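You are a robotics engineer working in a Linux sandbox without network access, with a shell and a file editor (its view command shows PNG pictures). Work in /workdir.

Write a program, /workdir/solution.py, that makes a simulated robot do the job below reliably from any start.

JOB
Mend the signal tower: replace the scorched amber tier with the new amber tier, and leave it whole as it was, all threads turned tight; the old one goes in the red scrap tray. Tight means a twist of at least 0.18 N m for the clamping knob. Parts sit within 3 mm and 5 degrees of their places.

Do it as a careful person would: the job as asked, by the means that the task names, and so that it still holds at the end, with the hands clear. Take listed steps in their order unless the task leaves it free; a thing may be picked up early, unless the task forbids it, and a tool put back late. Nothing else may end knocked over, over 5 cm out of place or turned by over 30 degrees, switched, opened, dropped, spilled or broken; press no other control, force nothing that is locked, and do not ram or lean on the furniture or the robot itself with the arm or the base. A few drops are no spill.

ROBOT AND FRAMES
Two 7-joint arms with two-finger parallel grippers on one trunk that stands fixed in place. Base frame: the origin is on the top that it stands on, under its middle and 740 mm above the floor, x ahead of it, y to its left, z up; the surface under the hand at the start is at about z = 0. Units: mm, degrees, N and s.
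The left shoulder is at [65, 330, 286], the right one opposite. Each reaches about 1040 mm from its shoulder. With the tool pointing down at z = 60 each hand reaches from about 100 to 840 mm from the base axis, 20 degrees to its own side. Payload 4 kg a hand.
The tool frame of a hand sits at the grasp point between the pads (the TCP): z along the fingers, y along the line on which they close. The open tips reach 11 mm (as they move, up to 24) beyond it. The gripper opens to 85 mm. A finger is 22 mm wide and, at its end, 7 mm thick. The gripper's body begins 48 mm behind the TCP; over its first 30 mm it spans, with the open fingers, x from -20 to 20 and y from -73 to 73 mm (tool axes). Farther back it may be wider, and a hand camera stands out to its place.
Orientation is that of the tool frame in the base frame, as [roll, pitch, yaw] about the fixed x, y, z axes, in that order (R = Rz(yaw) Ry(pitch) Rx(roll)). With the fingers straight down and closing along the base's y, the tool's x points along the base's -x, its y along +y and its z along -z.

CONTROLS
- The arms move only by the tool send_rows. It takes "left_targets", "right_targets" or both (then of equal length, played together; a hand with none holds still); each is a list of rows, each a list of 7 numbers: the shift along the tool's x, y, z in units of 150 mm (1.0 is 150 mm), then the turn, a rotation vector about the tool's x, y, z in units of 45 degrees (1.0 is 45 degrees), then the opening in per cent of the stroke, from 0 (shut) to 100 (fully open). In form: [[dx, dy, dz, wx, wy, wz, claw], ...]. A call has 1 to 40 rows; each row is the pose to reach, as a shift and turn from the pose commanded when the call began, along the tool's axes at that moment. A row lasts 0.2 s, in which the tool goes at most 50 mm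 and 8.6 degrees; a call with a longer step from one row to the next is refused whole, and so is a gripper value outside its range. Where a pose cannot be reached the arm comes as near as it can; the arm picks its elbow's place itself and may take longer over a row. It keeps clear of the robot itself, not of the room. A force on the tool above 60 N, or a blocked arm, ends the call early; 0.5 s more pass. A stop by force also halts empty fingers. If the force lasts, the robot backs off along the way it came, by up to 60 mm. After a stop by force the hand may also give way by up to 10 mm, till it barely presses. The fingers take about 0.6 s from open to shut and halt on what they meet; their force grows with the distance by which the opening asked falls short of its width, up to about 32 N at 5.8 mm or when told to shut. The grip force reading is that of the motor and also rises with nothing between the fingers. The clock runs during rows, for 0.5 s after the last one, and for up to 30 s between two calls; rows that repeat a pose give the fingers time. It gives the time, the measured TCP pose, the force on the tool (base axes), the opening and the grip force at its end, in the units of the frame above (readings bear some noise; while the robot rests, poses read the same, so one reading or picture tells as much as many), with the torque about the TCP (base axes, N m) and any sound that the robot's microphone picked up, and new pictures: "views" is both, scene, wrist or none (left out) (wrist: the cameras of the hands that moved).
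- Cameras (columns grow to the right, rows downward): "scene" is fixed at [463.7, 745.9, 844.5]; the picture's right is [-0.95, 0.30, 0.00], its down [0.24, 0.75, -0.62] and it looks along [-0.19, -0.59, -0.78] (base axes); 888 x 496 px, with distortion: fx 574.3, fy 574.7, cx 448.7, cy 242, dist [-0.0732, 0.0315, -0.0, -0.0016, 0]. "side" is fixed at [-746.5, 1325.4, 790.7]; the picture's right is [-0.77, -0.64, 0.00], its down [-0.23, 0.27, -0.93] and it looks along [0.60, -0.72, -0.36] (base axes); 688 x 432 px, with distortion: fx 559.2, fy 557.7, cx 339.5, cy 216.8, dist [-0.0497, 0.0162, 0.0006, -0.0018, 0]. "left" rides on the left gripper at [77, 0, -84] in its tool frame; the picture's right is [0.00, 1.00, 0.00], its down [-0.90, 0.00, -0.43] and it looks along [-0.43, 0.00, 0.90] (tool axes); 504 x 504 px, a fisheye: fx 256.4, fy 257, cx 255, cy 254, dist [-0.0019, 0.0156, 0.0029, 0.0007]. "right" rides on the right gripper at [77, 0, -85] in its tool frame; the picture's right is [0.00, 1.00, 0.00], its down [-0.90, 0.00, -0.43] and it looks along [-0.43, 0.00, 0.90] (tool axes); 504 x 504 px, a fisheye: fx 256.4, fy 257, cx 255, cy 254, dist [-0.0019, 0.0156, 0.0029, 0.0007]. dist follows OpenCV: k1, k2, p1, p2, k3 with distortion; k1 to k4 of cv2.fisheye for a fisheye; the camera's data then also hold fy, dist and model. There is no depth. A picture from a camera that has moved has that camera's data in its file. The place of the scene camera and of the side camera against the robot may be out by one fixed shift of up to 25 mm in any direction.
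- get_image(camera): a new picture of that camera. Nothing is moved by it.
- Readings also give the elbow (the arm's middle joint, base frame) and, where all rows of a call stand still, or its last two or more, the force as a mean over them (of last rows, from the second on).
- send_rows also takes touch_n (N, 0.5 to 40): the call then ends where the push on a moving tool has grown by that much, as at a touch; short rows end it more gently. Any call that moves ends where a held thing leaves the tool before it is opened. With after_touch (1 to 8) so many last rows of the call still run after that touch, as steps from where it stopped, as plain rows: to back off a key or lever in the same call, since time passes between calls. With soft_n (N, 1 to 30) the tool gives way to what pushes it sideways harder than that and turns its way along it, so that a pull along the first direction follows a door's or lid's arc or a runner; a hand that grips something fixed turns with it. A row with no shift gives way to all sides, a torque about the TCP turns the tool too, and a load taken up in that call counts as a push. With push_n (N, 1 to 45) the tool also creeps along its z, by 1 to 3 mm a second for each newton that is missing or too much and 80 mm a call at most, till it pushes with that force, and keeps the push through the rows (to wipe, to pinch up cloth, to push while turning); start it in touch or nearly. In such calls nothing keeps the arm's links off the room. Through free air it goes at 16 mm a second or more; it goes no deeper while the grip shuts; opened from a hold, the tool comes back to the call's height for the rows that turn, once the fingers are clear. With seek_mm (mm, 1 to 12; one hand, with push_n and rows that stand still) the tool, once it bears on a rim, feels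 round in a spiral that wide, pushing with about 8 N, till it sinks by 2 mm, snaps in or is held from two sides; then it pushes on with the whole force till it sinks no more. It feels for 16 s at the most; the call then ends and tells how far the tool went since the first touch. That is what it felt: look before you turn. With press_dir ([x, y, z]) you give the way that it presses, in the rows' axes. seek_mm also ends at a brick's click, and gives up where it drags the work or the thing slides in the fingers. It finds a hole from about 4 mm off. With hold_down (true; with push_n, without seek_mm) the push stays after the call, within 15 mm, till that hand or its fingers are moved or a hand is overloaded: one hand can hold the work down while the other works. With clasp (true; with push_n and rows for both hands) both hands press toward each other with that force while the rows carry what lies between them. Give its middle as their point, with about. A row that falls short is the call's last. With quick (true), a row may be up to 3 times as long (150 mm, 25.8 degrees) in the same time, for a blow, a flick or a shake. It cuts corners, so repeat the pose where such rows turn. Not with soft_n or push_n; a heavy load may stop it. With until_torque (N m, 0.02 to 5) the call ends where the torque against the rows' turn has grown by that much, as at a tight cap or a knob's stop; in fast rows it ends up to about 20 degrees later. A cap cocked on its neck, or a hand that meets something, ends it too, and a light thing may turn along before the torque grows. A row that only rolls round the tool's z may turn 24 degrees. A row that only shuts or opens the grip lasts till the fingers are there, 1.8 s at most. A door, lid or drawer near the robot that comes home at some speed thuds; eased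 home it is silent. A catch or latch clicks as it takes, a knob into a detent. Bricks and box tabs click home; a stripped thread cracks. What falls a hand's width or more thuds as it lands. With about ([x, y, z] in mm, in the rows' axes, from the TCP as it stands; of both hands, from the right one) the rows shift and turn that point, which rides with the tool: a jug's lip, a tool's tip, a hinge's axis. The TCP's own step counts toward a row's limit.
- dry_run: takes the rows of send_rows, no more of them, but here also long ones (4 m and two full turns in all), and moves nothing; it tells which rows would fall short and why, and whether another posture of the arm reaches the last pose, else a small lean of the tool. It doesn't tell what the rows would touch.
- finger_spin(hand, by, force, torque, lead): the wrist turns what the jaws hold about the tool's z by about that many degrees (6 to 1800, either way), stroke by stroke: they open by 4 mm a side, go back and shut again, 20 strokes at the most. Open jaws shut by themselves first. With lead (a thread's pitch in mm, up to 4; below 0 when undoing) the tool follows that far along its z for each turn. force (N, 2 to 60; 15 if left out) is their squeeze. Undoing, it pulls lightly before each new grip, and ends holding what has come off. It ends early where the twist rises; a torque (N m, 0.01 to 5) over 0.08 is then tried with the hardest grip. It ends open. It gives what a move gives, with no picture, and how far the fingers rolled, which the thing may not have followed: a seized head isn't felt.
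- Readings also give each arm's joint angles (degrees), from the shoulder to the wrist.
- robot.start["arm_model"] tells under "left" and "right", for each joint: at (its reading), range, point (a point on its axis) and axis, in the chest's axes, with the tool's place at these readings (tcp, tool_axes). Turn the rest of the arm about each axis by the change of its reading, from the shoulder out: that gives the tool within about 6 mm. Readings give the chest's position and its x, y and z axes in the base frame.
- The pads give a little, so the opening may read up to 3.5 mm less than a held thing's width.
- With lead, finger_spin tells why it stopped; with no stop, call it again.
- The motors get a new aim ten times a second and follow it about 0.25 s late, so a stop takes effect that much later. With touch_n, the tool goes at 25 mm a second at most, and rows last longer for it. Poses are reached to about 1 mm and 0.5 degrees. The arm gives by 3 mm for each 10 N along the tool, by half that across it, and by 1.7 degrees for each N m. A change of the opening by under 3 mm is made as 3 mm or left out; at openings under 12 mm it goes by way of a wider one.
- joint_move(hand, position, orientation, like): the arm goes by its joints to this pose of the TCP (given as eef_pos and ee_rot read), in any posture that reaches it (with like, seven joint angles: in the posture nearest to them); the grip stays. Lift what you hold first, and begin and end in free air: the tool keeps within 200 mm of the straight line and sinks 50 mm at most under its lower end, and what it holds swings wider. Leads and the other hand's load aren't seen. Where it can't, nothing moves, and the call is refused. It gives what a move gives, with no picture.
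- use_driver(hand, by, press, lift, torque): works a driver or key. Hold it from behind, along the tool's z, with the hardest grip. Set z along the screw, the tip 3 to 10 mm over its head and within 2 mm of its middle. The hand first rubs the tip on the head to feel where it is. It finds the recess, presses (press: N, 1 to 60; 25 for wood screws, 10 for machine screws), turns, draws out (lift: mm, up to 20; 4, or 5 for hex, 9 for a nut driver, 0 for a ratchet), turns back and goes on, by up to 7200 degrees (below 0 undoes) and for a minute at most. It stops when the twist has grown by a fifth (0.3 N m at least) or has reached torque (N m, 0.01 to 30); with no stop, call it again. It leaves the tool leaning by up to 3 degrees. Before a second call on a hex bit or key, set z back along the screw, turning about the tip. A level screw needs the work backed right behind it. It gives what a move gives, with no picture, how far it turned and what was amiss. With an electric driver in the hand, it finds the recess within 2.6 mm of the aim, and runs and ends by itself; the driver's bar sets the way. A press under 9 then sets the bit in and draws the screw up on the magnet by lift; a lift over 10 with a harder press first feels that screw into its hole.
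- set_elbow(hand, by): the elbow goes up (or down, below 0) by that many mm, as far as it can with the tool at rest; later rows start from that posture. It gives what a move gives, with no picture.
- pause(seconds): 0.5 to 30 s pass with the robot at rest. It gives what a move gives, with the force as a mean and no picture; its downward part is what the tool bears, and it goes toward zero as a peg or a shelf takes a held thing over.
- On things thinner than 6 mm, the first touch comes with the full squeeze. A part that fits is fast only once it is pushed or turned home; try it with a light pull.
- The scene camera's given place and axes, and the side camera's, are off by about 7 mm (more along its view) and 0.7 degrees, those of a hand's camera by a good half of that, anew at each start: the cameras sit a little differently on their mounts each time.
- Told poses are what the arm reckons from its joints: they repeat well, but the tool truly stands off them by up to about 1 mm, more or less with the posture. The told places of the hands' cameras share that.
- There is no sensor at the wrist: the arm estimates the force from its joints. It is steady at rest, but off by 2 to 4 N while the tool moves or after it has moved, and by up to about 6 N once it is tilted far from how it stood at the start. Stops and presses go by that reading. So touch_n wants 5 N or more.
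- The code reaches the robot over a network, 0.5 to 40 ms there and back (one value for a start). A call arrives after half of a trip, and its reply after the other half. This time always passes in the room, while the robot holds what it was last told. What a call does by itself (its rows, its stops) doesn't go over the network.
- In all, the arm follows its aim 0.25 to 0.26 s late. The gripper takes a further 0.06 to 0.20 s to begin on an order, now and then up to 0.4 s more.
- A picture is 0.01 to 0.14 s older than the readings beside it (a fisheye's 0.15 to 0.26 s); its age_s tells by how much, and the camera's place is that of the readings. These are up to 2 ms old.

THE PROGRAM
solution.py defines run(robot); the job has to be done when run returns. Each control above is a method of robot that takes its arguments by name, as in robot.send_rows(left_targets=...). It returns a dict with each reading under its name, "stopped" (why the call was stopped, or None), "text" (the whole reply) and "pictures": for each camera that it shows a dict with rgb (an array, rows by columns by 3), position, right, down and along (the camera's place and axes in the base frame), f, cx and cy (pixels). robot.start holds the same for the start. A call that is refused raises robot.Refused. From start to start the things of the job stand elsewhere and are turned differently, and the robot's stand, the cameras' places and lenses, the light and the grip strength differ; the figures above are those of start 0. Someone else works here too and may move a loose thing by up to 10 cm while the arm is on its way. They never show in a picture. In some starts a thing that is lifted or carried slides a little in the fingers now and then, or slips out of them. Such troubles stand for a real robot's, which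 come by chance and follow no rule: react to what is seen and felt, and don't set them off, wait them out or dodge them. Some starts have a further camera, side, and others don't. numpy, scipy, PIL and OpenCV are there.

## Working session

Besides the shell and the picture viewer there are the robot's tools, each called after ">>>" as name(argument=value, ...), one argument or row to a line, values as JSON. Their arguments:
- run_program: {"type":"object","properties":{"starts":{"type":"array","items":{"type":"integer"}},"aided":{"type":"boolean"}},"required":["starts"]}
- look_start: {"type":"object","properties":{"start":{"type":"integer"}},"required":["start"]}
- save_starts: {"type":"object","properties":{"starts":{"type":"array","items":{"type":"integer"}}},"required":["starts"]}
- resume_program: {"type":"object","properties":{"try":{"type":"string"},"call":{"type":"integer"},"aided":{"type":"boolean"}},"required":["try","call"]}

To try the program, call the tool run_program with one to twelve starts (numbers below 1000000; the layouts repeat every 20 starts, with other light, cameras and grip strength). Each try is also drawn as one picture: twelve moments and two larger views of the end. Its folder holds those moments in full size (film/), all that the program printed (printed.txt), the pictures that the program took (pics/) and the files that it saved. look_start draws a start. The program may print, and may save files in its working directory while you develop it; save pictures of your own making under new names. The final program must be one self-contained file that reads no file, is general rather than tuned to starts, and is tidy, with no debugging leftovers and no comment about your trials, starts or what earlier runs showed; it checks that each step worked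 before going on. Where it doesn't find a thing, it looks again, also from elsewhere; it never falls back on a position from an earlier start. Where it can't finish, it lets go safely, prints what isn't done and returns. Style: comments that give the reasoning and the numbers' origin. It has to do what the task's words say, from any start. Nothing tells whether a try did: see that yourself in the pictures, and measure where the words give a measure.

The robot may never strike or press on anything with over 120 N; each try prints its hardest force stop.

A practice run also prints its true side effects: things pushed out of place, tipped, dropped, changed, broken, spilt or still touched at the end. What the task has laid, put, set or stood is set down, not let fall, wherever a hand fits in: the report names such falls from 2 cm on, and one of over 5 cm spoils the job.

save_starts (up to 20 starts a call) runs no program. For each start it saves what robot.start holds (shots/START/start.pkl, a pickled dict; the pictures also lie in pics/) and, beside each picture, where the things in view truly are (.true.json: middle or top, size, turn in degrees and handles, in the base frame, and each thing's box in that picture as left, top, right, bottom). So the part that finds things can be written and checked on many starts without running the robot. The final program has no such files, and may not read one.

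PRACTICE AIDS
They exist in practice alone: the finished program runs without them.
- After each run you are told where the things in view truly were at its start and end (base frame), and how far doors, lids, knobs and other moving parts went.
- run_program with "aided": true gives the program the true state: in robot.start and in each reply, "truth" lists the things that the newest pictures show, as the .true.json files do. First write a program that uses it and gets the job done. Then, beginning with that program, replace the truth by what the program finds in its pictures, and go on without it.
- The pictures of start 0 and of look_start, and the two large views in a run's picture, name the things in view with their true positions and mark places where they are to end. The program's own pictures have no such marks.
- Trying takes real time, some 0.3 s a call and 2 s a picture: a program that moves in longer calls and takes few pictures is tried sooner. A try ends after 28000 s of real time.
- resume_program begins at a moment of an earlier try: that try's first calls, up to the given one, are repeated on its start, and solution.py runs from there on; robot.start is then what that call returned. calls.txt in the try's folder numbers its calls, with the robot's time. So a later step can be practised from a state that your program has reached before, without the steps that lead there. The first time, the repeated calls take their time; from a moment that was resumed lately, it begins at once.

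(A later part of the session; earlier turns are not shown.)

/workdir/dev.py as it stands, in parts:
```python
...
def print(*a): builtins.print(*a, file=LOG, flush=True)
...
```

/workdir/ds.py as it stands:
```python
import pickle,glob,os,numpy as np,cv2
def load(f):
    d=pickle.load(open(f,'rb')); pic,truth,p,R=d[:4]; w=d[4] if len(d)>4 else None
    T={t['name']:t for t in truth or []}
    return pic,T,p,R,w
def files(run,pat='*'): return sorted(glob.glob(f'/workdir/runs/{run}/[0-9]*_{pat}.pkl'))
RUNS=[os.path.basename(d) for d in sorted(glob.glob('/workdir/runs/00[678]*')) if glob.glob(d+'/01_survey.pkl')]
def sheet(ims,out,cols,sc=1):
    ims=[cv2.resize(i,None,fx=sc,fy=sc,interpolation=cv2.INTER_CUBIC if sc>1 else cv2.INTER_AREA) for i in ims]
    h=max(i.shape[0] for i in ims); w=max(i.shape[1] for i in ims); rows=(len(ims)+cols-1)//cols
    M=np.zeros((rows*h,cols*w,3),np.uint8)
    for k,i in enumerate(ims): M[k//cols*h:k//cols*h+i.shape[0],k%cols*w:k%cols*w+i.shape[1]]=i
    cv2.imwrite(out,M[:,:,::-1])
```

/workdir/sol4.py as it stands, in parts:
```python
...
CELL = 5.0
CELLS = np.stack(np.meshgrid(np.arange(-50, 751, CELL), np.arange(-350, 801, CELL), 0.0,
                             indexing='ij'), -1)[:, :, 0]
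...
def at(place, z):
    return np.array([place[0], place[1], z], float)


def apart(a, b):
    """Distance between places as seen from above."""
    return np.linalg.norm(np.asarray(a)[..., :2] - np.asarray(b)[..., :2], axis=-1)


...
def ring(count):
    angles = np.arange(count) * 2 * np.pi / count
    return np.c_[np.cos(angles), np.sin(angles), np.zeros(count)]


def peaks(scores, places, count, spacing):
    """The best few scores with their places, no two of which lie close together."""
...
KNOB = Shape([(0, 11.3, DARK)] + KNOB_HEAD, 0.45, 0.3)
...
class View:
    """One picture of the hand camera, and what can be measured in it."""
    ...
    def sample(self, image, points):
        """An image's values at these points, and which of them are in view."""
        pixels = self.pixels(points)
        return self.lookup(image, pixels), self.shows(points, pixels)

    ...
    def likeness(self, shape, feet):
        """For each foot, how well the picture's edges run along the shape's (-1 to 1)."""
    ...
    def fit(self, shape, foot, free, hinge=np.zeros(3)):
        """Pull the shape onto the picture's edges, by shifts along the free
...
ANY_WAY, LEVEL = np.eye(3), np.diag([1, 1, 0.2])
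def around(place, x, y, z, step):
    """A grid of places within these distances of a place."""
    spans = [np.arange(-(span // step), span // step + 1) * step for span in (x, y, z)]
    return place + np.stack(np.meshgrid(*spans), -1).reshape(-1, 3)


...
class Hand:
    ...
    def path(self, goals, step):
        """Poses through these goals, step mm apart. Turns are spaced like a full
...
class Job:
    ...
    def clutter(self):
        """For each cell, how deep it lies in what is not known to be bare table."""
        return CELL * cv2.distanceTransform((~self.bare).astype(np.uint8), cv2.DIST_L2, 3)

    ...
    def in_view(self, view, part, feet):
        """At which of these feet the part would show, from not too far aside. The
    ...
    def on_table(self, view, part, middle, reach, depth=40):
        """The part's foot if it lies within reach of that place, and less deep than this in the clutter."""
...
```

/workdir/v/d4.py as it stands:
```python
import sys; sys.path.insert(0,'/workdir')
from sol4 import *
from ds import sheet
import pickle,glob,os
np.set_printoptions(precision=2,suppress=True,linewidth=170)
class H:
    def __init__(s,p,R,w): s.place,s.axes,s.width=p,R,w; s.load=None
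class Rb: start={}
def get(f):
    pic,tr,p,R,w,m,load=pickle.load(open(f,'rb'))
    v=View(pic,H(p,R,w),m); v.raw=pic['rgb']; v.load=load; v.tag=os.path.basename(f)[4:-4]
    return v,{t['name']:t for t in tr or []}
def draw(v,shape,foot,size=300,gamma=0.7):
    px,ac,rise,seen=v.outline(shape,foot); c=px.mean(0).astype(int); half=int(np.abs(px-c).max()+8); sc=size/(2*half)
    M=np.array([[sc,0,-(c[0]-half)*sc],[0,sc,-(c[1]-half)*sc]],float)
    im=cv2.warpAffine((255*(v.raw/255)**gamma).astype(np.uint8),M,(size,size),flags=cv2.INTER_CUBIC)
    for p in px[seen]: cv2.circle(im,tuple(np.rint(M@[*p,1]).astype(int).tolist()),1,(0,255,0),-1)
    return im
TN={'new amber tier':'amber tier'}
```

View /workdir/runs/045_start70011/film.png

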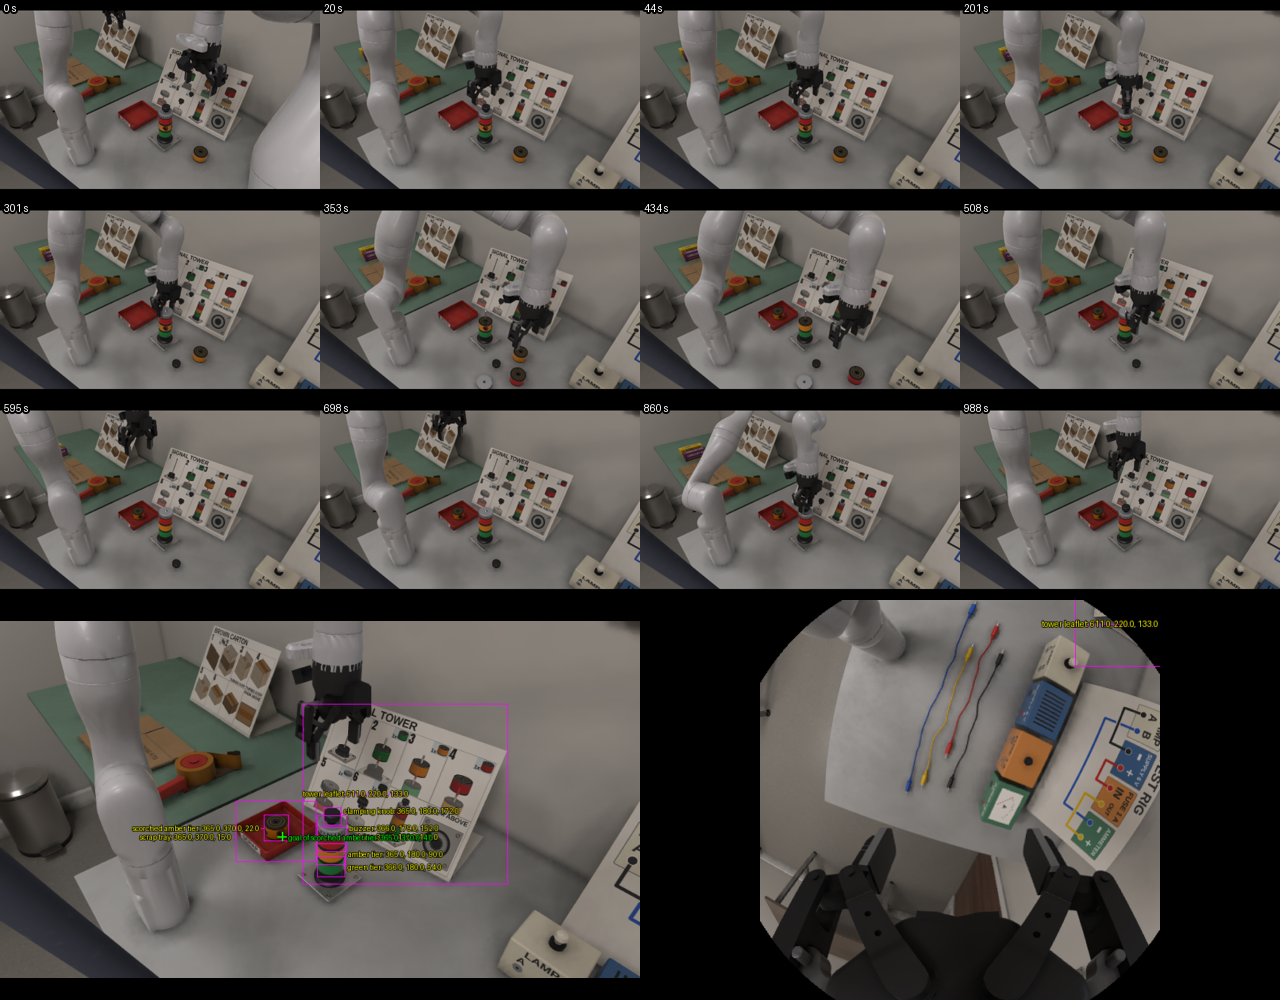

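```bash
cd /workdir/runs/045_start70011; ls; ls pics | tr '\n' ' ' | head -c 3000; echo; sed -n 1,5p calls.txt; grep -n get_image calls.txt | tail -60 | cut -c1-80 | tr '\n' ';'; cat pics/$(ls pics | grep json | tail -1)
```

```text
calls.txt
film
film.png
pics
printed.txt
solution.py
000_left.json 000_left.png 000_right.json 000_right.png 000_scene.json 000_scene.png 000_side.json 000_side.png 009_left.json 009_left.png 014_left.json 014_left.png 018_left.json 018_left.png 022_left.json 022_left.png 025_left.json 025_left.png 029_left.json 029_left.png 032_left.json 032_left.png 036_left.json 036_left.png 042_left.json 042_left.png 057_left.json 057_left.png 060_left.json 060_left.png 069_left.json 069_left.png 072_left.json 072_left.png 077_left.json 077_left.png 087_left.json 087_left.png 090_left.json 090_left.png 099_left.json 099_left.png 102_left.json 102_left.png 107_left.json 107_left.png 117_left.json 117_left.png 120_left.json 120_left.png 129_left.json 129_left.png 132_left.json 132_left.png 137_left.json 137_left.png 146_left.json 146_left.png 150_left.json 150_left.png 153_left.json 153_left.png 161_left.json 161_left.png 166_left.json 166_left.png 171_left.json 171_left.png 174_left.json 174_left.png 181_left.json 181_left.png 185_left.json 185_left.png 192_left.json 192_left.png 196_left.json 196_left.png 201_left.json 201_left.png 208_left.json 208_left.png 213_left.json 213_left.png 216_left.json 216_left.png 223_left.json 223_left.png 227_left.json 227_left.png 234_left.json 234_left.png 238_left.json 238_left.png 243_left.json 243_left.png 246_left.json 246_left.png 254_left.json 254_left.png 257_left.json 257_left.png 264_left.json 264_left.png 268_left.json 268_left.png 273_left.json 273_left.png 280_left.json 280_left.png 285_left.json 285_left.png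 288_left.json 288_left.png 294_left.json 294_left.png 297_left.json 297_left.png 301_left.json 301_left.png 307_left.json 307_left.png 313_left.json 313_left.png 316_left.json 316_left.png 319_left.json 319_left.png 326_left.json 326_left.png 333_left.json 333_left.png 336_left.json 336_left.png 339_left.json 339_left.png 343_left.json 343_left.png 347_left.json 347_left.png 352_left.json 352_left.png 356_left.json 356_left.png 360_left.json 360_left.png 364_left.json 364_left.png 369_left.json 369_left.png 376_left.json 376_left.png 379_left.json 379_left.png 382_left.json 382_left.png 386_left.json 386_left.png 390_left.json 390_left.png 394_left.json 394_left.png 398_left.json 398_left.png 404_left.json 404_left.png 410_left.json 410_left.png 413_left.json 413_left.png 416_left.json 416_left.png 420_left.json 420_left.png 424_left.json 424_left.png 428_left.json 428_left.png 433_left.json 433_left.png 438_left.json 438_left.png 444_left.json 444_left.png 447_left.json 447_left.png 450_left.json 450_left.png 454_left.json 454_left.png 458_left.json 458_left.png 463_left.json 463_left.png 467_left.json 467_left.png 471_left.json 471_left.png 475_left.json 475_left.png 479_left.json 479_left.png 482_left.json 482_left.png 487_left.json 487_left.png 491_left.json 491_left.png 498_left.json 498_left.png 501_left.json 501_left.png 521_left.json 521_left.png 
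1 2.7 s send_rows
2 5.0 s send_rows
3 5.8 s send_rows
4 8.0 s joint_move
5 8.0 s dry_run
223:223 474.9 s get_image;226:226 479.1 s get_image;233:233 488.2 s get_image;236:236 490.2 s get_image;243:243 498.0 s get_image;247:247 500.8 s get_image;252:252 505.3 s get_image;258:258 511.6 s get_image;263:263 516.3 s get_image;266:266 520.5 s get_image;272:272 526.3 s get_image;275:275 530.1 s get_image;278:278 537.0 s get_image;284:284 546.8 s get_image;290:290 552.0 s get_image;293:293 555.3 s get_image;296:296 562.2 s get_image;302:302 567.8 s get_image;309:309 575.1 s get_image;312:312 579.3 s get_image;315:315 585.9 s get_image;319:319 589.3 s get_image;323:323 593.8 s get_image;327:327 598.8 s get_image;331:331 604.7 s get_image;335:335 610.9 s get_image;339:339 615.8 s get_image;344:344 622.8 s get_image;350:350 628.6 s get_image;353:353 632.4 s get_image;356:356 639.0 s get_image;360:360 642.2 s get_image;364:364 645.9 s get_image;368:368 650.0 s get_image;372:372 655.0 s get_image;377:377 662.5 s get_image;383:383 670.6 s get_image;386:386 674.4 s get_image;389:389 681.3 s get_image;393:393 684.5 s get_image;397:397 688.1 s get_image;401:401 692.8 s get_image;405:405 698.6 s get_image;410:410 705.4 s get_image;416:416 712.7 s get_image;419:419 717.6 s get_image;422:422 724.3 s get_image;426:426 727.4 s get_image;430:430 731.0 s get_image;434:434 735.9 s get_image;438:438 741.1 s get_image;442:442 746.8 s get_image;446:446 751.2 s get_image;450:450 757.6 s get_image;453:453 763.2 s get_image;458:458 769.9 s get_image;461:461 774.1 s get_image;468:468 784.7 s get_image;471:471 786.5 s get_image;488:488 984.7 s get_image;{"position": [365.3, 257.2, 309.6], "right": [1.0, 0.0015, 0.0034], "down": [-0.0001, -0.9039, 0.4276], "along": [0.0038, -0.4276, -0.9039], "f": 256.4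, "cx": 255.0, "cy": 254.0, "fy": 257.0, "dist": [-0.0019, 0.0156, 0.0029, 0.0007], "model": "fisheye", "age_s": 0.224}
```

```bash
cd /workdir/v; cat ds.py | head -30; python3 - <<'E'
import cv2,glob,numpy as np,json
F=[f for f in sorted(glob.glob('/workdir/runs/045_start70011/pics/*_left.png')) if 290<int(f.split('/')[-1][:3])<500]
ims=[]
for f in F:
    im=cv2.imread(f); im=(255*(im/255)**0.7).astype(np.uint8); im=cv2.resize(im,(200,200),interpolation=cv2.INTER_AREA); cv2.putText(im,f.split('/')[-1][:3],(2,14),0,0.5,(0,255,255),1); ims.append(im)
    print(f.split('/')[-1][:3], json.load(open(f[:-3]+'json'))['position'],end='; ')
while len(ims)%8: ims.append(ims[0]*0)
cv2.imwrite('k70011.png',np.vstack([np.hstack(ims[i:i+8]) for i in range(0,len(ims),8)]))
E
```

```text
294 [381.8, 52.0, 309.5]; 297 [404.8, 114.2, 349.1]; 301 [365.8, 257.5, 349.4]; 307 [334.9, -4.6, 172.5]; 313 [296.5, -1.3, 308.9]; 316 [403.4, 114.2, 349.4]; 319 [365.3, 257.6, 349.4]; 326 [284.0, 137.8, 171.0]; 333 [394.3, 96.6, 309.1]; 336 [403.0, 114.3, 349.6]; 339 [366.0, 257.3, 349.5]; 343 [340.5, 247.5, 463.5]; 347 [340.0, 377.0, 464.6]; 352 [339.2, 98.8, 462.8]; 356 [400.3, 514.8, 465.6]; 360 [201.4, -1.5, 465.4]; 364 [458.4, -21.5, 464.4]; 369 [391.9, 91.8, 171.4]; 376 [382.4, 52.3, 308.7]; 379 [403.4, 113.8, 349.0]; 382 [366.0, 257.8, 349.1]; 386 [340.5, 247.4, 464.4]; 390 [339.7, 377.3, 464.4]; 394 [339.6, 97.3, 464.5]; 398 [400.3, 517.4, 465.3]; 404 [273.2, 144.0, 170.8]; 410 [380.0, 55.3, 309.4]; 413 [403.5, 115.2, 348.8]; 416 [365.8, 257.5, 349.9]; 420 [339.8, 246.6, 463.8]; 424 [339.3, 377.1, 464.6]; 428 [340.3, 98.8, 464.8]; 433 [401.0, 515.2, 462.9]; 438 [245.8, 469.9, 175.9]; 444 [363.8, 469.7, 309.3]; 447 [403.0, 113.6, 349.4]; 450 [365.9, 258.0, 348.9]; 454 [339.8, 247.3, 464.2];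 458 [339.3, 377.3, 464.4]; 463 [341.7, 98.0, 464.5]; 467 [398.7, 516.2, 462.4]; 471 [199.5, -3.0, 464.4]; 475 [459.4, -22.9, 464.6]; 479 [367.3, 469.1, 308.6]; 482 [404.5, 115.7, 348.4]; 487 [381.7, 50.2, 172.0]; 491 [382.2, 50.9, 111.9]; 498 [366.2, 257.4, 309.0]; cat: ds.py: No such file or directory
```

View /workdir/v/k70011.png

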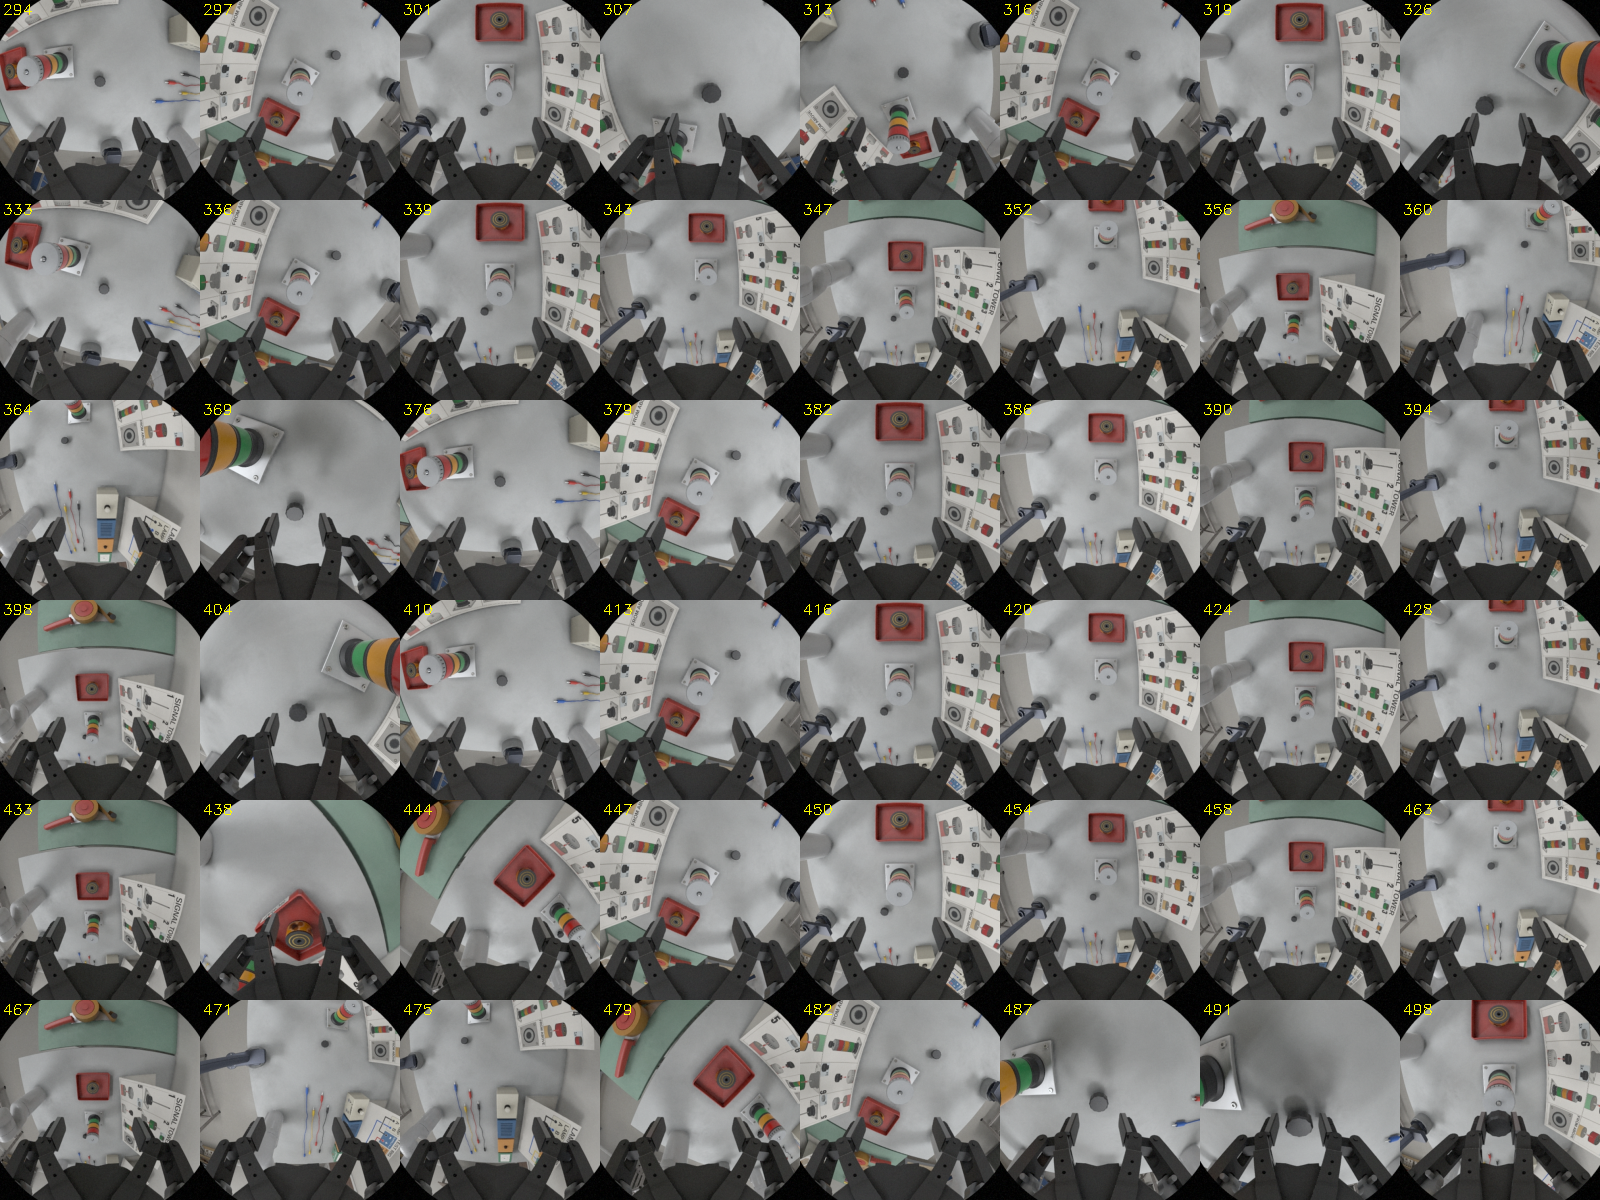

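```bash
cd /workdir/v; cat > rp.py <<'E'
from d4 import *
import json
from PIL import Image
CA=np.c_[[0,1,0],[-0.9039,0,-0.4276],[-0.4276,0,0.9039]]; CP=np.array([77,0,-84.5])
def pic(run,n):
    f=f'/workdir/runs/{run}/pics/{n:03d}_left'; p=json.load(open(f+'.json')); p['rgb']=np.array(Image.open(f+'.png').convert('RGB')); return p
def view(run,n,mount,w=85):
    p=pic(run,n); R=np.c_[p['right'],p['down'],p['along']]@CA.T
    v=View(p,H(np.array(p['position'])-R@CP,R,w),mount); v.raw=p['rgb']; v.n=n; return v
def nums(run): return [int(os.path.basename(f)[:3]) for f in sorted(glob.glob(f'/workdir/runs/{run}/pics/*_left.png'))][1:]
def survey(run):
    J=Job(Rb); it=iter(nums(run))
    J.look_from=lambda *a,**k: view(run,next(it),J.mount)
    J.hand.reaches=lambda *a: True
    J.survey(); return J
if __name__=='__main__':
    run='045_start70011'; J=survey(run); print(J.mount,J.rod,J.new.foot,J.tray.middle)
    for p in (J.buzzer,J.red,J.new): p.foot=at(J.rod,p.seat)
    J.old.foot=at(J.tray.middle,4); J.knob.foot=np.array([315.,50,0])
    ims=[]
    for n,w in ((294,85),(297,85),(301,85),(307,52),(313,85),(326,52),(333,85),(369,52),(376,85),(404,52),(410,85),(482,85),(487,52),(491,52)):
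        v=view(run,n,J.mount,w); feet=around(J.knob.foot,45,45,0,1.5)
        s=v.likeness(KNOB,feet); st=feet[s.argmax()]; foot,_,sup=v.fit(KNOB,st,LEVEL)
        out=ring(36); core,seen=v.sample(v.rgb,foot+KNOB.middle+0.6*16*out)
        cell=np.rint((foot-CELLS[0,0])[:2]/CELL).astype(int)
        print(n,'score %.2f'%s.max(),st,foot,'sup %.2f'%sup,'tone %.2f'%(np.median(core[:,2])/v.grey[2]),v.grey,'clutter',J.clutter()[tuple(cell)],J.in_view(v,J.knob,foot),J.on_table(v,J.knob,J.knob.foot,130,10))
        ims.append(draw(v,KNOB,foot,220))
    cv2.imwrite('k2.png',np.vstack([np.hstack(ims[:7]),np.hstack(ims[7:])])[...,::-1])
E
python3 rp.py
```

```text
[ 3.33  1.26 -1.09 -0.04  0.04 -0.08] [365.38 180.49   0.  ] [406.04  18.56   0.  ] [370. 370.   0.]
294 score 0.88 [307.5  51.5   0. ] [305.78  51.63   0.11] sup 0.73 tone 0.45 [127. 129. 128.] clutter 0.0 True [305.76  51.63   0.  ]
297 score 0.84 [307.5  51.5   0. ] [306.49  50.39   0.11] sup 0.74 tone 0.51 [128. 129. 129.] clutter 0.0 True [306.42  50.36   0.  ]
301 score 0.81 [306.  56.   0.] [304.32  51.99   0.09] sup 0.74 tone 0.38 [124. 125. 124.] clutter 0.0 True [304.32  51.99   0.  ]
307 score 0.82 [304.5  50.    0. ] [304.69  50.72   0.25] sup 0.66 tone 0.34 [122. 124. 124.] clutter 0.0 True [304.71  50.7    0.  ]
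313 score 0.95 [306.   48.5   0. ] [305.78  49.63   0.09] sup 0.59 tone 0.31 [119. 121. 121.] clutter 0.0 True [305.8   49.64   0.  ]
326 score 0.74 [304.5  50.    0. ] [304.65  50.86   0.19] sup 0.62 tone 0.31 [115. 117. 116.] clutter 0.0 True [304.62  50.82   0.  ]
333 score 0.86 [306.   51.5   0. ] [305.46  51.74   0.09] sup 0.73 tone 0.52 [127. 128. 128.] clutter 0.0 True [305.47  51.77   0.  ]
369 score 0.80 [304.5  50.    0. ] [304.97  50.82   0.18] sup 0.73 tone 0.77 [111. 112. 111.] clutter 0.0 True [304.94  50.82   0.  ]
376 score 0.88 [307.5  51.5   0. ] [305.61  51.55   0.08] sup 0.73 tone 0.46 [128. 130. 129.] clutter 0.0 True [305.55  51.59   0.  ]
404 score 0.72 [304.5  50.    0. ] [304.84  50.71   0.1 ] sup 0.58 tone 0.31 [128. 130. 129.] clutter 0.0 True [304.81  50.74   0.  ]
410 score 0.89 [307.5  51.5   0. ] [305.86  51.53   0.1 ] sup 0.69 tone 0.46 [131. 133. 133.] clutter 0.0 True [305.85  51.5    0.  ]
482 score 0.86 [307.5  51.5   0. ] [306.68  50.37   0.09] sup 0.77 tone 0.51 [127. 129. 128.] clutter 0.0 True [306.65  50.34   0.  ]
487 score 0.78 [303.   51.5   0. ] [304.79  50.74   0.27] sup 0.73 tone 0.59 [114. 116. 115.] clutter 0.0 True [304.79  50.72   0.  ]
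491 score 0.73 [304.5  50.    0. ] [304.34  50.27  -0.06] sup 0.55 tone 0.66 [86. 87. 87.] clutter 0.0 True [304.35  50.28   0.  ]
```

View /workdir/v/k2.png

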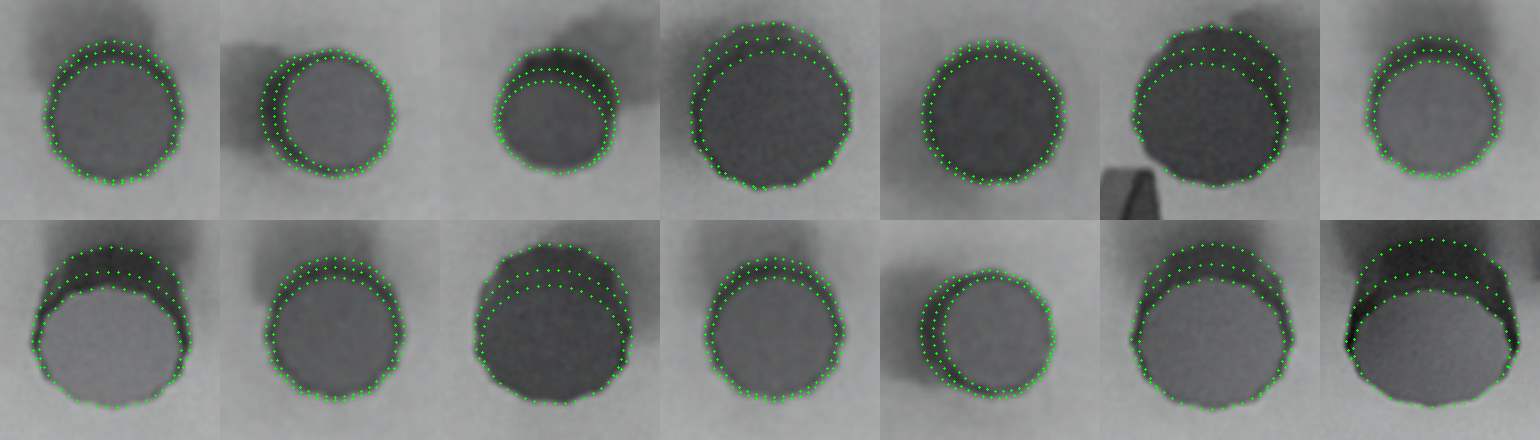

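```bash
cd /workdir/v; cat > rp2.py <<'E'
from rp import *
run='045_start70011'; J=survey(run)
for p in (J.buzzer,J.red,J.new): p.foot=at(J.rod,p.seat)
J.old.foot=at(J.tray.middle,4); J.knob.foot=np.array([305.,51,0])
ims=[];full=[]
for n in (257,264,268,273,280,285,288):
    z=pic(run,n)['position'][2]; v=view(run,n,J.mount,52 if z<200 else 85); feet=around(J.knob.foot,18,18,0,1.5)
    s=v.likeness(KNOB,feet); st=feet[s.argmax()]; foot,_,sup=v.fit(KNOB,st,LEVEL)
    out=ring(36); core,seen=v.sample(v.rgb,foot+KNOB.middle+0.6*16*out)
    print(n,v.tool,'score %.2f'%s.max(),foot,'sup %.2f'%sup,'tone %.2f'%(np.median(core[:,2])/v.grey[2]),seen.sum(),v.grey,J.on_table(v,J.knob,J.knob.foot,18))
    ims.append(draw(v,KNOB,foot,220)); full.append(cv2.resize(v.raw,(220,220),interpolation=3))
cv2.imwrite('k2.png',np.vstack([np.hstack(full),np.hstack(ims)])[...,::-1])
E
python3 rp2.py
```

```text
257 [365.91 180.48 199.02] score 0.29 [297.47  35.14  -0.07] sup 0.35 tone 0.48 36 [119. 119. 119.] None
264 [365.63 180.06 225.04] score 0.79 [304.19  51.87   0.12] sup 0.73 tone 0.37 36 [124. 126. 125.] [304.19  51.87   0.  ]
268 [304.5   51.05 224.51] score 0.92 [304.29  51.21   0.07] sup 0.66 tone 0.34 36 [131. 133. 133.] [304.29  51.21   0.  ]
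273 [304.45  51.    86.75] score 0.75 [304.81  50.83   0.29] sup 0.57 tone 0.27 36 [123. 124. 124.] [304.81  50.83   0.  ]
280 [304.85  51.06 224.75] score 0.89 [305.27  51.63   0.11] sup 0.70 tone 0.45 36 [113. 115. 115.] [305.27  51.63   0.  ]
285 [304.9   51.5   87.06] score 0.79 [304.82  50.91   0.26] sup 0.74 tone 0.66 36 [112. 114. 113.] [304.82  50.91   0.  ]
288 [304.81  50.84  27.02] score 0.73 [304.54  50.29  -0.02] sup 0.59 tone 0.82 36 [96. 97. 96.] None
```

View /workdir/v/k2.png

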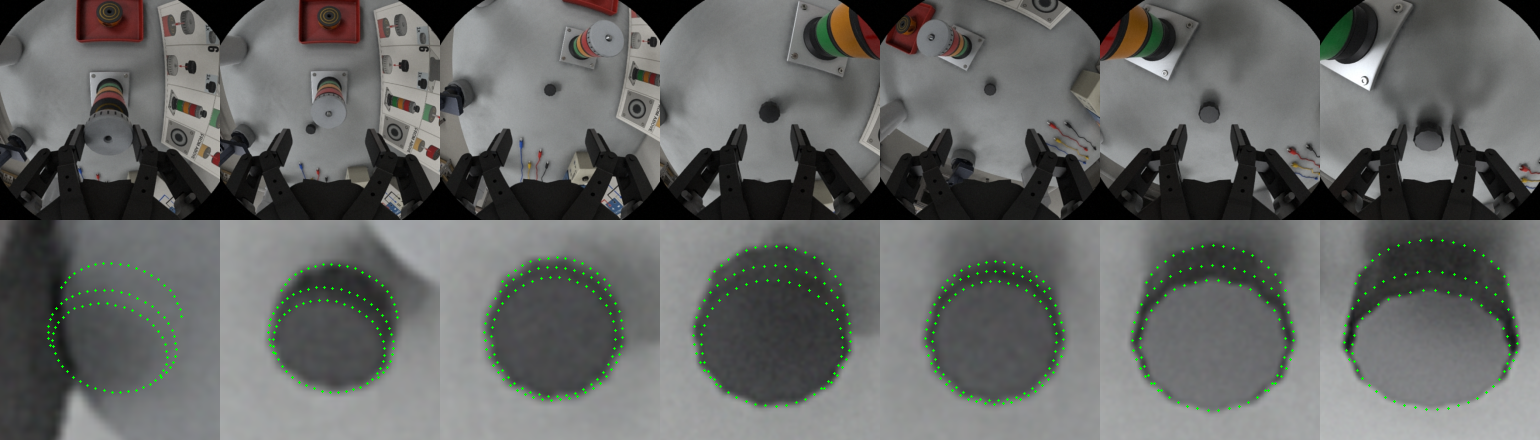

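```bash
cd /workdir/v; sed -n 236,256p ../runs/045_start70011/calls.txt; cat > rp3.py <<'E'
from rp import *
run='045_start70011'; J=survey(run)
for p in (J.buzzer,J.red,J.new): p.foot=at(J.rod,p.seat)
J.old.foot=at(J.tray.middle,4); J.knob.foot=np.array([304.3,51.2,0])
rng=np.random.default_rng(0)
for k in range(25):
    m=J.mount+rng.normal(size=6)*[.7,.7,1.5,.15,.15,.15]; c=J.knob.foot+rng.normal(size=3)*[1,1,0]
    v=view(run,273,m,52); feet=around(c,18,18,0,1.5); s=v.likeness(KNOB,feet)
    r=[(round(sc,2),round(v.fit(KNOB,st,LEVEL)[2],2)) for sc,st in peaks(s,feet,3,15)]
    print(m-J.mount,J.on_table(v,J.knob,c,18),np.array(r).ravel())
E
python3 rp3.py
```

```text
236 490.2 s get_image
237 492.7 s send_rows
238 493.8 s send_rows
239 494.9 s send_rows
240 495.8 s set_elbow
241 497.0 s send_rows
242 498.0 s pause
243 498.0 s get_image
244 498.5 s dry_run
245 499.8 s send_rows
246 500.8 s pause
247 500.8 s get_image
248 501.4 s dry_run
249 502.6 s send_rows
250 504.3 s send_rows
251 505.3 s pause
252 505.3 s get_image
253 507.1 s send_rows
254 507.9 s set_elbow
255 508.1 s dry_run
256 510.6 s send_rows
[ 0.09 -0.09  0.96  0.02 -0.08  0.05] None [ 0.74  0.16  0.25  0.15 -0.02  0.04]
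[-0.89 -0.44  0.06 -0.35 -0.03 -0.19] [303.96  49.99   0.  ] [ 0.77  0.57  0.27  0.16 -0.04  0.07]
[ 0.29  0.73 -0.19  0.2  -0.1   0.05] [304.82  50.74   0.  ] [ 0.75  0.57  0.26  0.12 -0.04  0.05]
[-0.65 -0.32  0.33 -0.15 -0.03 -0.02] [304.11  50.54   0.  ] [ 0.73  0.56  0.27  0.14 -0.04  0.05]
[-0.46 -0.09  1.18  0.22 -0.19  0.23] [303.72  51.42   0.  ] [ 0.77  0.57  0.26  0.15 -0.02  0.09]
[-0.22  1.02  2.94  0.27  0.2   0.05] [305.31  50.5    0.  ] [0.77 0.55 0.26 0.15 0.01 0.06]
[-0.9   0.28  0.64  0.1  -0.18 -0.1 ] [303.42  50.58   0.  ] [ 0.76  0.58  0.25  0.14 -0.03  0.06]
[-0.35  0.23 -0.39  0.24  0.2   0.1 ] None [ 0.75  0.21  0.26  0.17 -0.01  0.06]
[ 0.7  -0.43  2.73 -0.2  -0.1   0.14] [305.35  50.64   0.  ] [ 0.75  0.58  0.24  0.15 -0.04  0.07]
[-0.44 -0.26 -1.64 -0.19  0.09  0.09] [304.66  50.54   0.  ] [ 0.73  0.52  0.29  0.19 -0.05  0.04]
[-0.2   1.1  -0.65 -0.11  0.04  0.15] [304.95  49.3    0.  ] [ 0.72  0.53  0.28  0.22 -0.05  0.05]
[-0.98  0.35  1.48 -0.02 -0.16  0.13] [303.5   50.03   0.  ] [ 0.77  0.6   0.28  0.22 -0.04  0.03]
[-1.58  0.27 -0.87  0.02 -0.01  0.03] [303.24  50.36   0.  ] [ 0.75  0.53  0.27  0.22 -0.03  0.07]
[0.51 0.59 1.75 0.12 0.13 0.01] [305.79  50.63   0.  ] [0.79 0.57 0.27 0.14 0.01 0.1 ]
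[-1.    0.18 -0.85 -0.15 -0.16  0.04] [303.4  50.1   0. ] [ 0.74  0.54  0.27  0.14 -0.03  0.06]
[ 0.73  0.98  1.73 -0.35  0.18  0.05] [306.51  48.96   0.  ] [ 0.75  0.54  0.25  0.17 -0.04  0.04]
[ 0.22 -0.25 -2.85 -0.02 -0.12  0.16] [304.58  51.16   0.  ] [ 0.71  0.51  0.29  0.22 -0.03  0.06]
[-0.36 -0.01 -2.23  0.05 -0.02 -0.18] [304.35  51.04   0.  ] [ 0.74  0.52  0.27  0.16 -0.03  0.06]
[-0.37 -0.17  2.72 -0.01  0.01 -0.22] None [ 0.78  0.24  0.24  0.16 -0.02  0.05]
[ 0.03  0.64  0.56  0.09 -0.02 -0.22] [304.85  50.37   0.  ] [ 0.75  0.56  0.27  0.14 -0.04  0.05]
[-0.14 -0.73  0.92 -0.03 -0.07  0.08] [304.37  51.52   0.  ] [ 0.77  0.55  0.25  0.15 -0.03  0.04]
[-0.33 -1.36 -1.96  0.16 -0.01 -0.04] [304.07  52.84   0.  ] [0.74 0.54 0.26 0.22 0.02 0.07]
[-0.33  0.41 -1.   -0.09 -0.24  0.11] [303.88  49.99   0.  ] [ 0.76  0.55  0.27  0.18 -0.04  0.05]
[-0.9  -0.33  2.07  0.02  0.35 -0.12] None [ 0.78  0.21  0.25  0.16 -0.03  0.07]
[-0.01 -0.39 -1.3   0.46 -0.01 -0.3 ] [304.4   52.78   0.  ] [ 0.75  0.56  0.25  0.17 -0.01  0.06]
```

```bash
cd /workdir/v; cat > rp4.py <<'E'
from rp import *
run='045_start70011'; J=survey(run)
v=view(run,273,J.mount,52); c=np.array([304.8,50.8,0])
g=np.arange(-4,4.1,1.)
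print('likeness'); print(np.array([[v.likeness(KNOB,(c+[x,y,0])[None])[0] for x in g] for y in g]))
print('support'); print(np.array([[v.fit(KNOB,c+[x,y,0],LEVEL)[2] for x in g] for y in g]))
print('end y'); print(np.array([[v.fit(KNOB,c+[x,y,0],LEVEL)[0][1]-c[1] for x in g] for y in g]))
E
python3 rp4.py
```

```text
likeness
[[0.16 0.23 0.32 0.35 0.41 0.41 0.34 0.24 0.16]
 [0.21 0.33 0.43 0.5  0.48 0.48 0.4  0.29 0.15]
 [0.25 0.37 0.49 0.59 0.59 0.6  0.54 0.33 0.21]
 [0.32 0.46 0.58 0.68 0.68 0.67 0.62 0.44 0.27]
 [0.34 0.47 0.63 0.7  0.71 0.7  0.62 0.44 0.29]
 [0.35 0.49 0.62 0.71 0.72 0.71 0.57 0.44 0.32]
 [0.3  0.43 0.57 0.72 0.77 0.71 0.57 0.44 0.33]
 [0.32 0.44 0.54 0.66 0.73 0.67 0.55 0.45 0.34]
 [0.34 0.45 0.53 0.6  0.64 0.55 0.51 0.44 0.38]]
support
[[0.54 0.55 0.58 0.58 0.56 0.57 0.54 0.57 0.59]
 [0.56 0.57 0.57 0.57 0.57 0.55 0.56 0.56 0.58]
 [0.58 0.56 0.56 0.56 0.57 0.57 0.57 0.57 0.58]
 [0.55 0.57 0.56 0.56 0.57 0.57 0.57 0.57 0.56]
 [0.57 0.57 0.56 0.55 0.57 0.58 0.56 0.56 0.57]
 [0.36 0.58 0.58 0.57 0.57 0.58 0.59 0.57 0.53]
 [0.25 0.21 0.55 0.58 0.56 0.57 0.58 0.58 0.21]
 [0.21 0.24 0.31 0.29 0.18 0.2  0.21 0.2  0.2 ]
 [0.29 0.3  0.29 0.31 0.24 0.31 0.28 0.25 0.19]]
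end y
[[-0.14 -0.05 -0.03 -0.05 -0.04 -0.05 -0.06 -0.08 -0.09]
 [-0.05 -0.01 -0.02 -0.02 -0.02 -0.04 -0.04 -0.05 -0.04]
 [ 0.   -0.01 -0.01 -0.02 -0.02 -0.02 -0.02 -0.03 -0.03]
 [ 0.01  0.   -0.   -0.   -0.01 -0.   -0.01 -0.02 -0.02]
 [ 0.03  0.02  0.01 -0.    0.01  0.    0.01 -0.01  0.01]
 [ 0.22  0.03  0.03  0.02  0.02  0.01  0.02  0.03  0.14]
 [ 1.5   1.63  0.03  0.04  0.03  0.03  0.04  0.14  1.37]
 [ 2.15  3.83  3.9   3.89  3.23  3.12  3.26  2.36  3.06]
 [ 4.06  4.05  3.98  3.92  4.07  4.07  4.03  3.9   3.2 ]]
```

```bash
cd /workdir/v; python3 - <<'E'
from rp import *
for run in ('045_start70000','045_start70009','045_start70011'):
    L=[]
    for n in nums(run):
        p=pic(run,n); R=np.c_[p['right'],p['down'],p['along']]@CA.T; t=np.array(p['position'])-R@CP
        L.append((n,t))
    for i,(n,t) in enumerate(L[:-3]):
        if t[2]<100 and L[i+1][1][2]>200 and apart(t,L[i+1][1])<5 and n<280:
            print(run,[(m,np.round(u).astype(int).tolist()) for m,u in L[i-2:i+5]])
E
```

```text
045_start70000 [(43, [364, 230, 187]), (58, [416, 95, 225]), (61, [414, 95, 82]), (70, [414, 95, 225]), (73, [365, 229, 224]), (78, [365, 229, 167]), (88, [315, 95, 226])]
045_start70000 [(78, [365, 229, 167]), (88, [315, 95, 226]), (91, [315, 94, 78]), (100, [316, 92, 226]), (103, [365, 230, 225]), (108, [365, 229, 135]), (118, [375, 11, 225])]
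045_start70000 [(108, [365, 229, 135]), (118, [375, 11, 225]), (121, [374, 8, 83]), (130, [374, 8, 225]), (133, [365, 229, 225]), (138, [365, 229, 97]), (147, [365, 230, 224])]
045_start70000 [(130, [374, 8, 225]), (133, [365, 229, 225]), (138, [365, 229, 97]), (147, [365, 230, 224]), (152, [365, 419, 225]), (155, [365, 420, 80]), (163, [365, 420, 224])]
045_start70000 [(147, [365, 230, 224]), (152, [365, 419, 225]), (155, [365, 420, 80]), (163, [365, 420, 224]), (168, [217, 42, 225]), (173, [216, 42, 85]), (179, [216, 40, 225])]
045_start70000 [(163, [365, 420, 224]), (168, [217, 42, 225]), (173, [216, 42, 85]), (179, [216, 40, 225]), (184, [219, 102, 85]), (188, [220, 101, 25]), (195, [364, 230, 224])]
045_start70009 [(42, [364, 180, 187]), (57, [290, 54, 225]), (60, [289, 55, 84]), (69, [290, 55, 225]), (72, [364, 180, 225]), (77, [364, 179, 167]), (87, [429, 60, 225])]
045_start70009 [(77, [364, 179, 167]), (87, [429, 60, 225]), (90, [430, 60, 78]), (99, [430, 61, 225]), (102, [365, 178, 225]), (107, [364, 179, 135]), (117, [210, 14, 225])]
045_start70009 [(107, [364, 179, 135]), (117, [210, 14, 225]), (120, [209, 14, 82]), (129, [208, 14, 225]), (132, [364, 180, 224]), (137, [365, 179, 97]), (146, [364, 179, 225])]
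045_start70009 [(129, [208, 14, 225]), (132, [364, 180, 224]), (137, [365, 179, 97]), (146, [364, 179, 225]), (150, [365, 370, 225]), (153, [365, 368, 79]), (161, [364, 369, 225])]
045_start70009 [(146, [364, 179, 225]), (150, [365, 370, 225]), (153, [365, 368, 79]), (161, [364, 369, 225]), (166, [363, -21, 222]), (171, [364, -20, 86]), (174, [364, -20, 25])]
045_start70009 [(263, [365, 179, 225]), (267, [290, 54, 225]), (272, [290, 54, 87]), (279, [290, 54, 225]), (284, [290, 54, 87]), (287, [290, 54, 27]), (294, [365, 179, 225])]
045_start70011 [(42, [366, 181, 187]), (57, [306, 49, 225]), (60, [305, 51, 83]), (69, [306, 51, 226]), (72, [365, 181, 225]), (77, [366, 181, 167]), (87, [220, 25, 226])]
045_start70011 [(77, [366, 181, 167]), (87, [220, 25, 226]), (90, [220, 25, 78]), (99, [220, 24, 225]), (102, [365, 180, 226]), (107, [366, 181, 136]), (117, [320, -40, 225])]
045_start70011 [(107, [366, 181, 136]), (117, [320, -40, 225]), (120, [320, -41, 82]), (129, [321, -40, 225]), (132, [366, 180, 225]), (137, [365, 180, 96]), (146, [367, 180, 225])]
045_start70011 [(129, [321, -40, 225]), (132, [366, 180, 225]), (137, [365, 180, 96]), (146, [367, 180, 225]), (150, [365, 370, 224]), (153, [366, 370, 80]), (161, [365, 370, 225])]
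045_start70011 [(146, [367, 180, 225]), (150, [365, 370, 224]), (153, [366, 370, 80]), (161, [365, 370, 225]), (166, [404, 18, 225]), (171, [405, 19, 85]), (174, [405, 18, 25])]
045_start70011 [(192, [366, 180, 225]), (196, [322, -40, 225]), (201, [321, -39, 87]), (208, [321, -40, 225]), (213, [376, -80, 87]), (216, [375, -81, 27]), (223, [367, 180, 224])]
045_start70011 [(264, [366, 180, 225]), (268, [304, 51, 225]), (273, [304, 51, 87]), (280, [305, 51, 225]), (285, [305, 51, 87]), (288, [305, 51, 27]), (294, [305, 52, 225])]
```

```bash
cd /workdir/v; cat g14.py | head -40; ls ../runs/044_start60700 | head -70 | tr '\n' ' '
```

```text
from d4 import *
import sol4,time,random,re
from multiprocessing import Pool
cv2.setNumThreads(1)
PB=list(BUZZER.poses(0,15,30,150,165,180))+list(Shape(BUZZER_PROFILE,.4,.3,(5.5,7,8.5)).poses(90))
def job_for(run,f):
    J=Job(Rb); L=open(run+'/log.txt').read()
    m=re.search(r'survey tray \[\s*([\d.]+)\s+([\d.]+)',L); J.tray=Tray(np.array([float(m[1]),float(m[2]),0]),0)
    J.rod=at((365,round((J.tray.middle[1]-190)/50+0.4)*50-20),0)
    im=cv2.imread(run+'/map.png',0)[::2,::2][::-1,::-1]
    J.bare=(im==255)|(apart(CELLS,J.rod)<80)|(J.tray.outside(CELLS)<10)
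    TR={}
    for g in sorted(glob.glob(run+'/*.pkl')):
        for t in pickle.load(open(g,'rb'))[1] or []: TR[t['name']]=t
        if g==f: break
    for p in J.parts:
        t=TR.get(TN.get(p.name,p.name))
        if t: p.foot=at(t['centre'],max(0,t['centre'][2]-p.shape.height/2)); J.bare|=apart(CELLS,p.foot)<40
    return J,TR
def cands(v,part,feet,poses):
    out=[]
    busy = cv2.blur((v.rough > 0.04).astype(np.float32), (41, 41))
    feet = feet[v.sample(busy, feet + part.shape.middle)[0] > 0.02]
    if not len(feet): return out
    rough = np.max([v.likeness(pose, feet) for pose in poses if pose.tilt % 90 == 0], 0)
    for _, place in peaks(rough, feet, 6, 25):
        near = around(place, 15, 15, 0, 1.5)
        scores = np.array([v.likeness(pose, near) for pose in poses])
        for i in np.argsort(scores.max(1))[-6:]:
            foot, veer, support = v.fit(poses[i], near[scores[i].argmax()], LEVEL, UP)
            pose = poses[i].tipped(veer * UP)
            score = max(scores[i].max(), v.likeness(pose, foot[None])[0])
            if score>0.35 and support>0.25 and v.has_colour(part,pose,foot): out.append((pose.tilt,score,support,*foot[:2],v.outline(pose,foot)[3].sum()))
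    return out
def one(f):
    run=os.path.dirname(f); J,TR=job_for(run,f); v,tr=get(f); p=J.buzzer; t=TR['buzzer']
    got=[]
    v.match_dropped=lambda part,feet: got.extend(cands(v,part,feet,PB))
    p.dropped=True; p.foot=at(t['centre'],0) if t['centre'][2]<50 else p.foot
    J.on_table(v,p,v.tool,18 if 'reach' in f else 450,10)
001_lookouts.pkl 002_lookouts.pkl 003_survey.pkl 004_survey.pkl 005_survey.pkl 006_survey.pkl 007_survey.pkl 008_views.pkl 009_reach_tower.pkl 010_set_down.pkl 011_set_down.pkl 012_views.pkl 013_views.pkl 014_reach_tower.pkl 015_views.pkl 016_reach_tower.pkl 017_set_down.pkl 018_set_down.pkl 019_views.pkl 020_views.pkl 021_reach_tower.pkl 022_set_down.pkl 023_set_down.pkl 024_views.pkl 025_views.pkl 026_reach_tower.pkl 027_scrap.pkl 028_set_down.pkl 029_set_down.pkl 030_views.pkl 031_views.pkl 032_reach_table.pkl 033_reach_table.pkl 034_views.pkl 035_views.pkl 036_reach_table.pkl 037_views.pkl 038_reach_table.pkl 039_aims.pkl 040_aims.pkl 041_aims.pkl 042_views.pkl 043_views.pkl 044_reach_table.pkl 045_reach_table.pkl 046_aims.pkl 047_aims.pkl 048_views.pkl 049_views.pkl 050_reach_table.pkl 051_reach_table.pkl 052_aims.pkl 053_aims.pkl 054_views.pkl 055_views.pkl 056_reach_table.pkl 057_reach_table.pkl 058_aims.pkl 059_aims.pkl 060_views.pkl calls.txt film film.png log.txt map.png pics printed.txt solution.py 
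```

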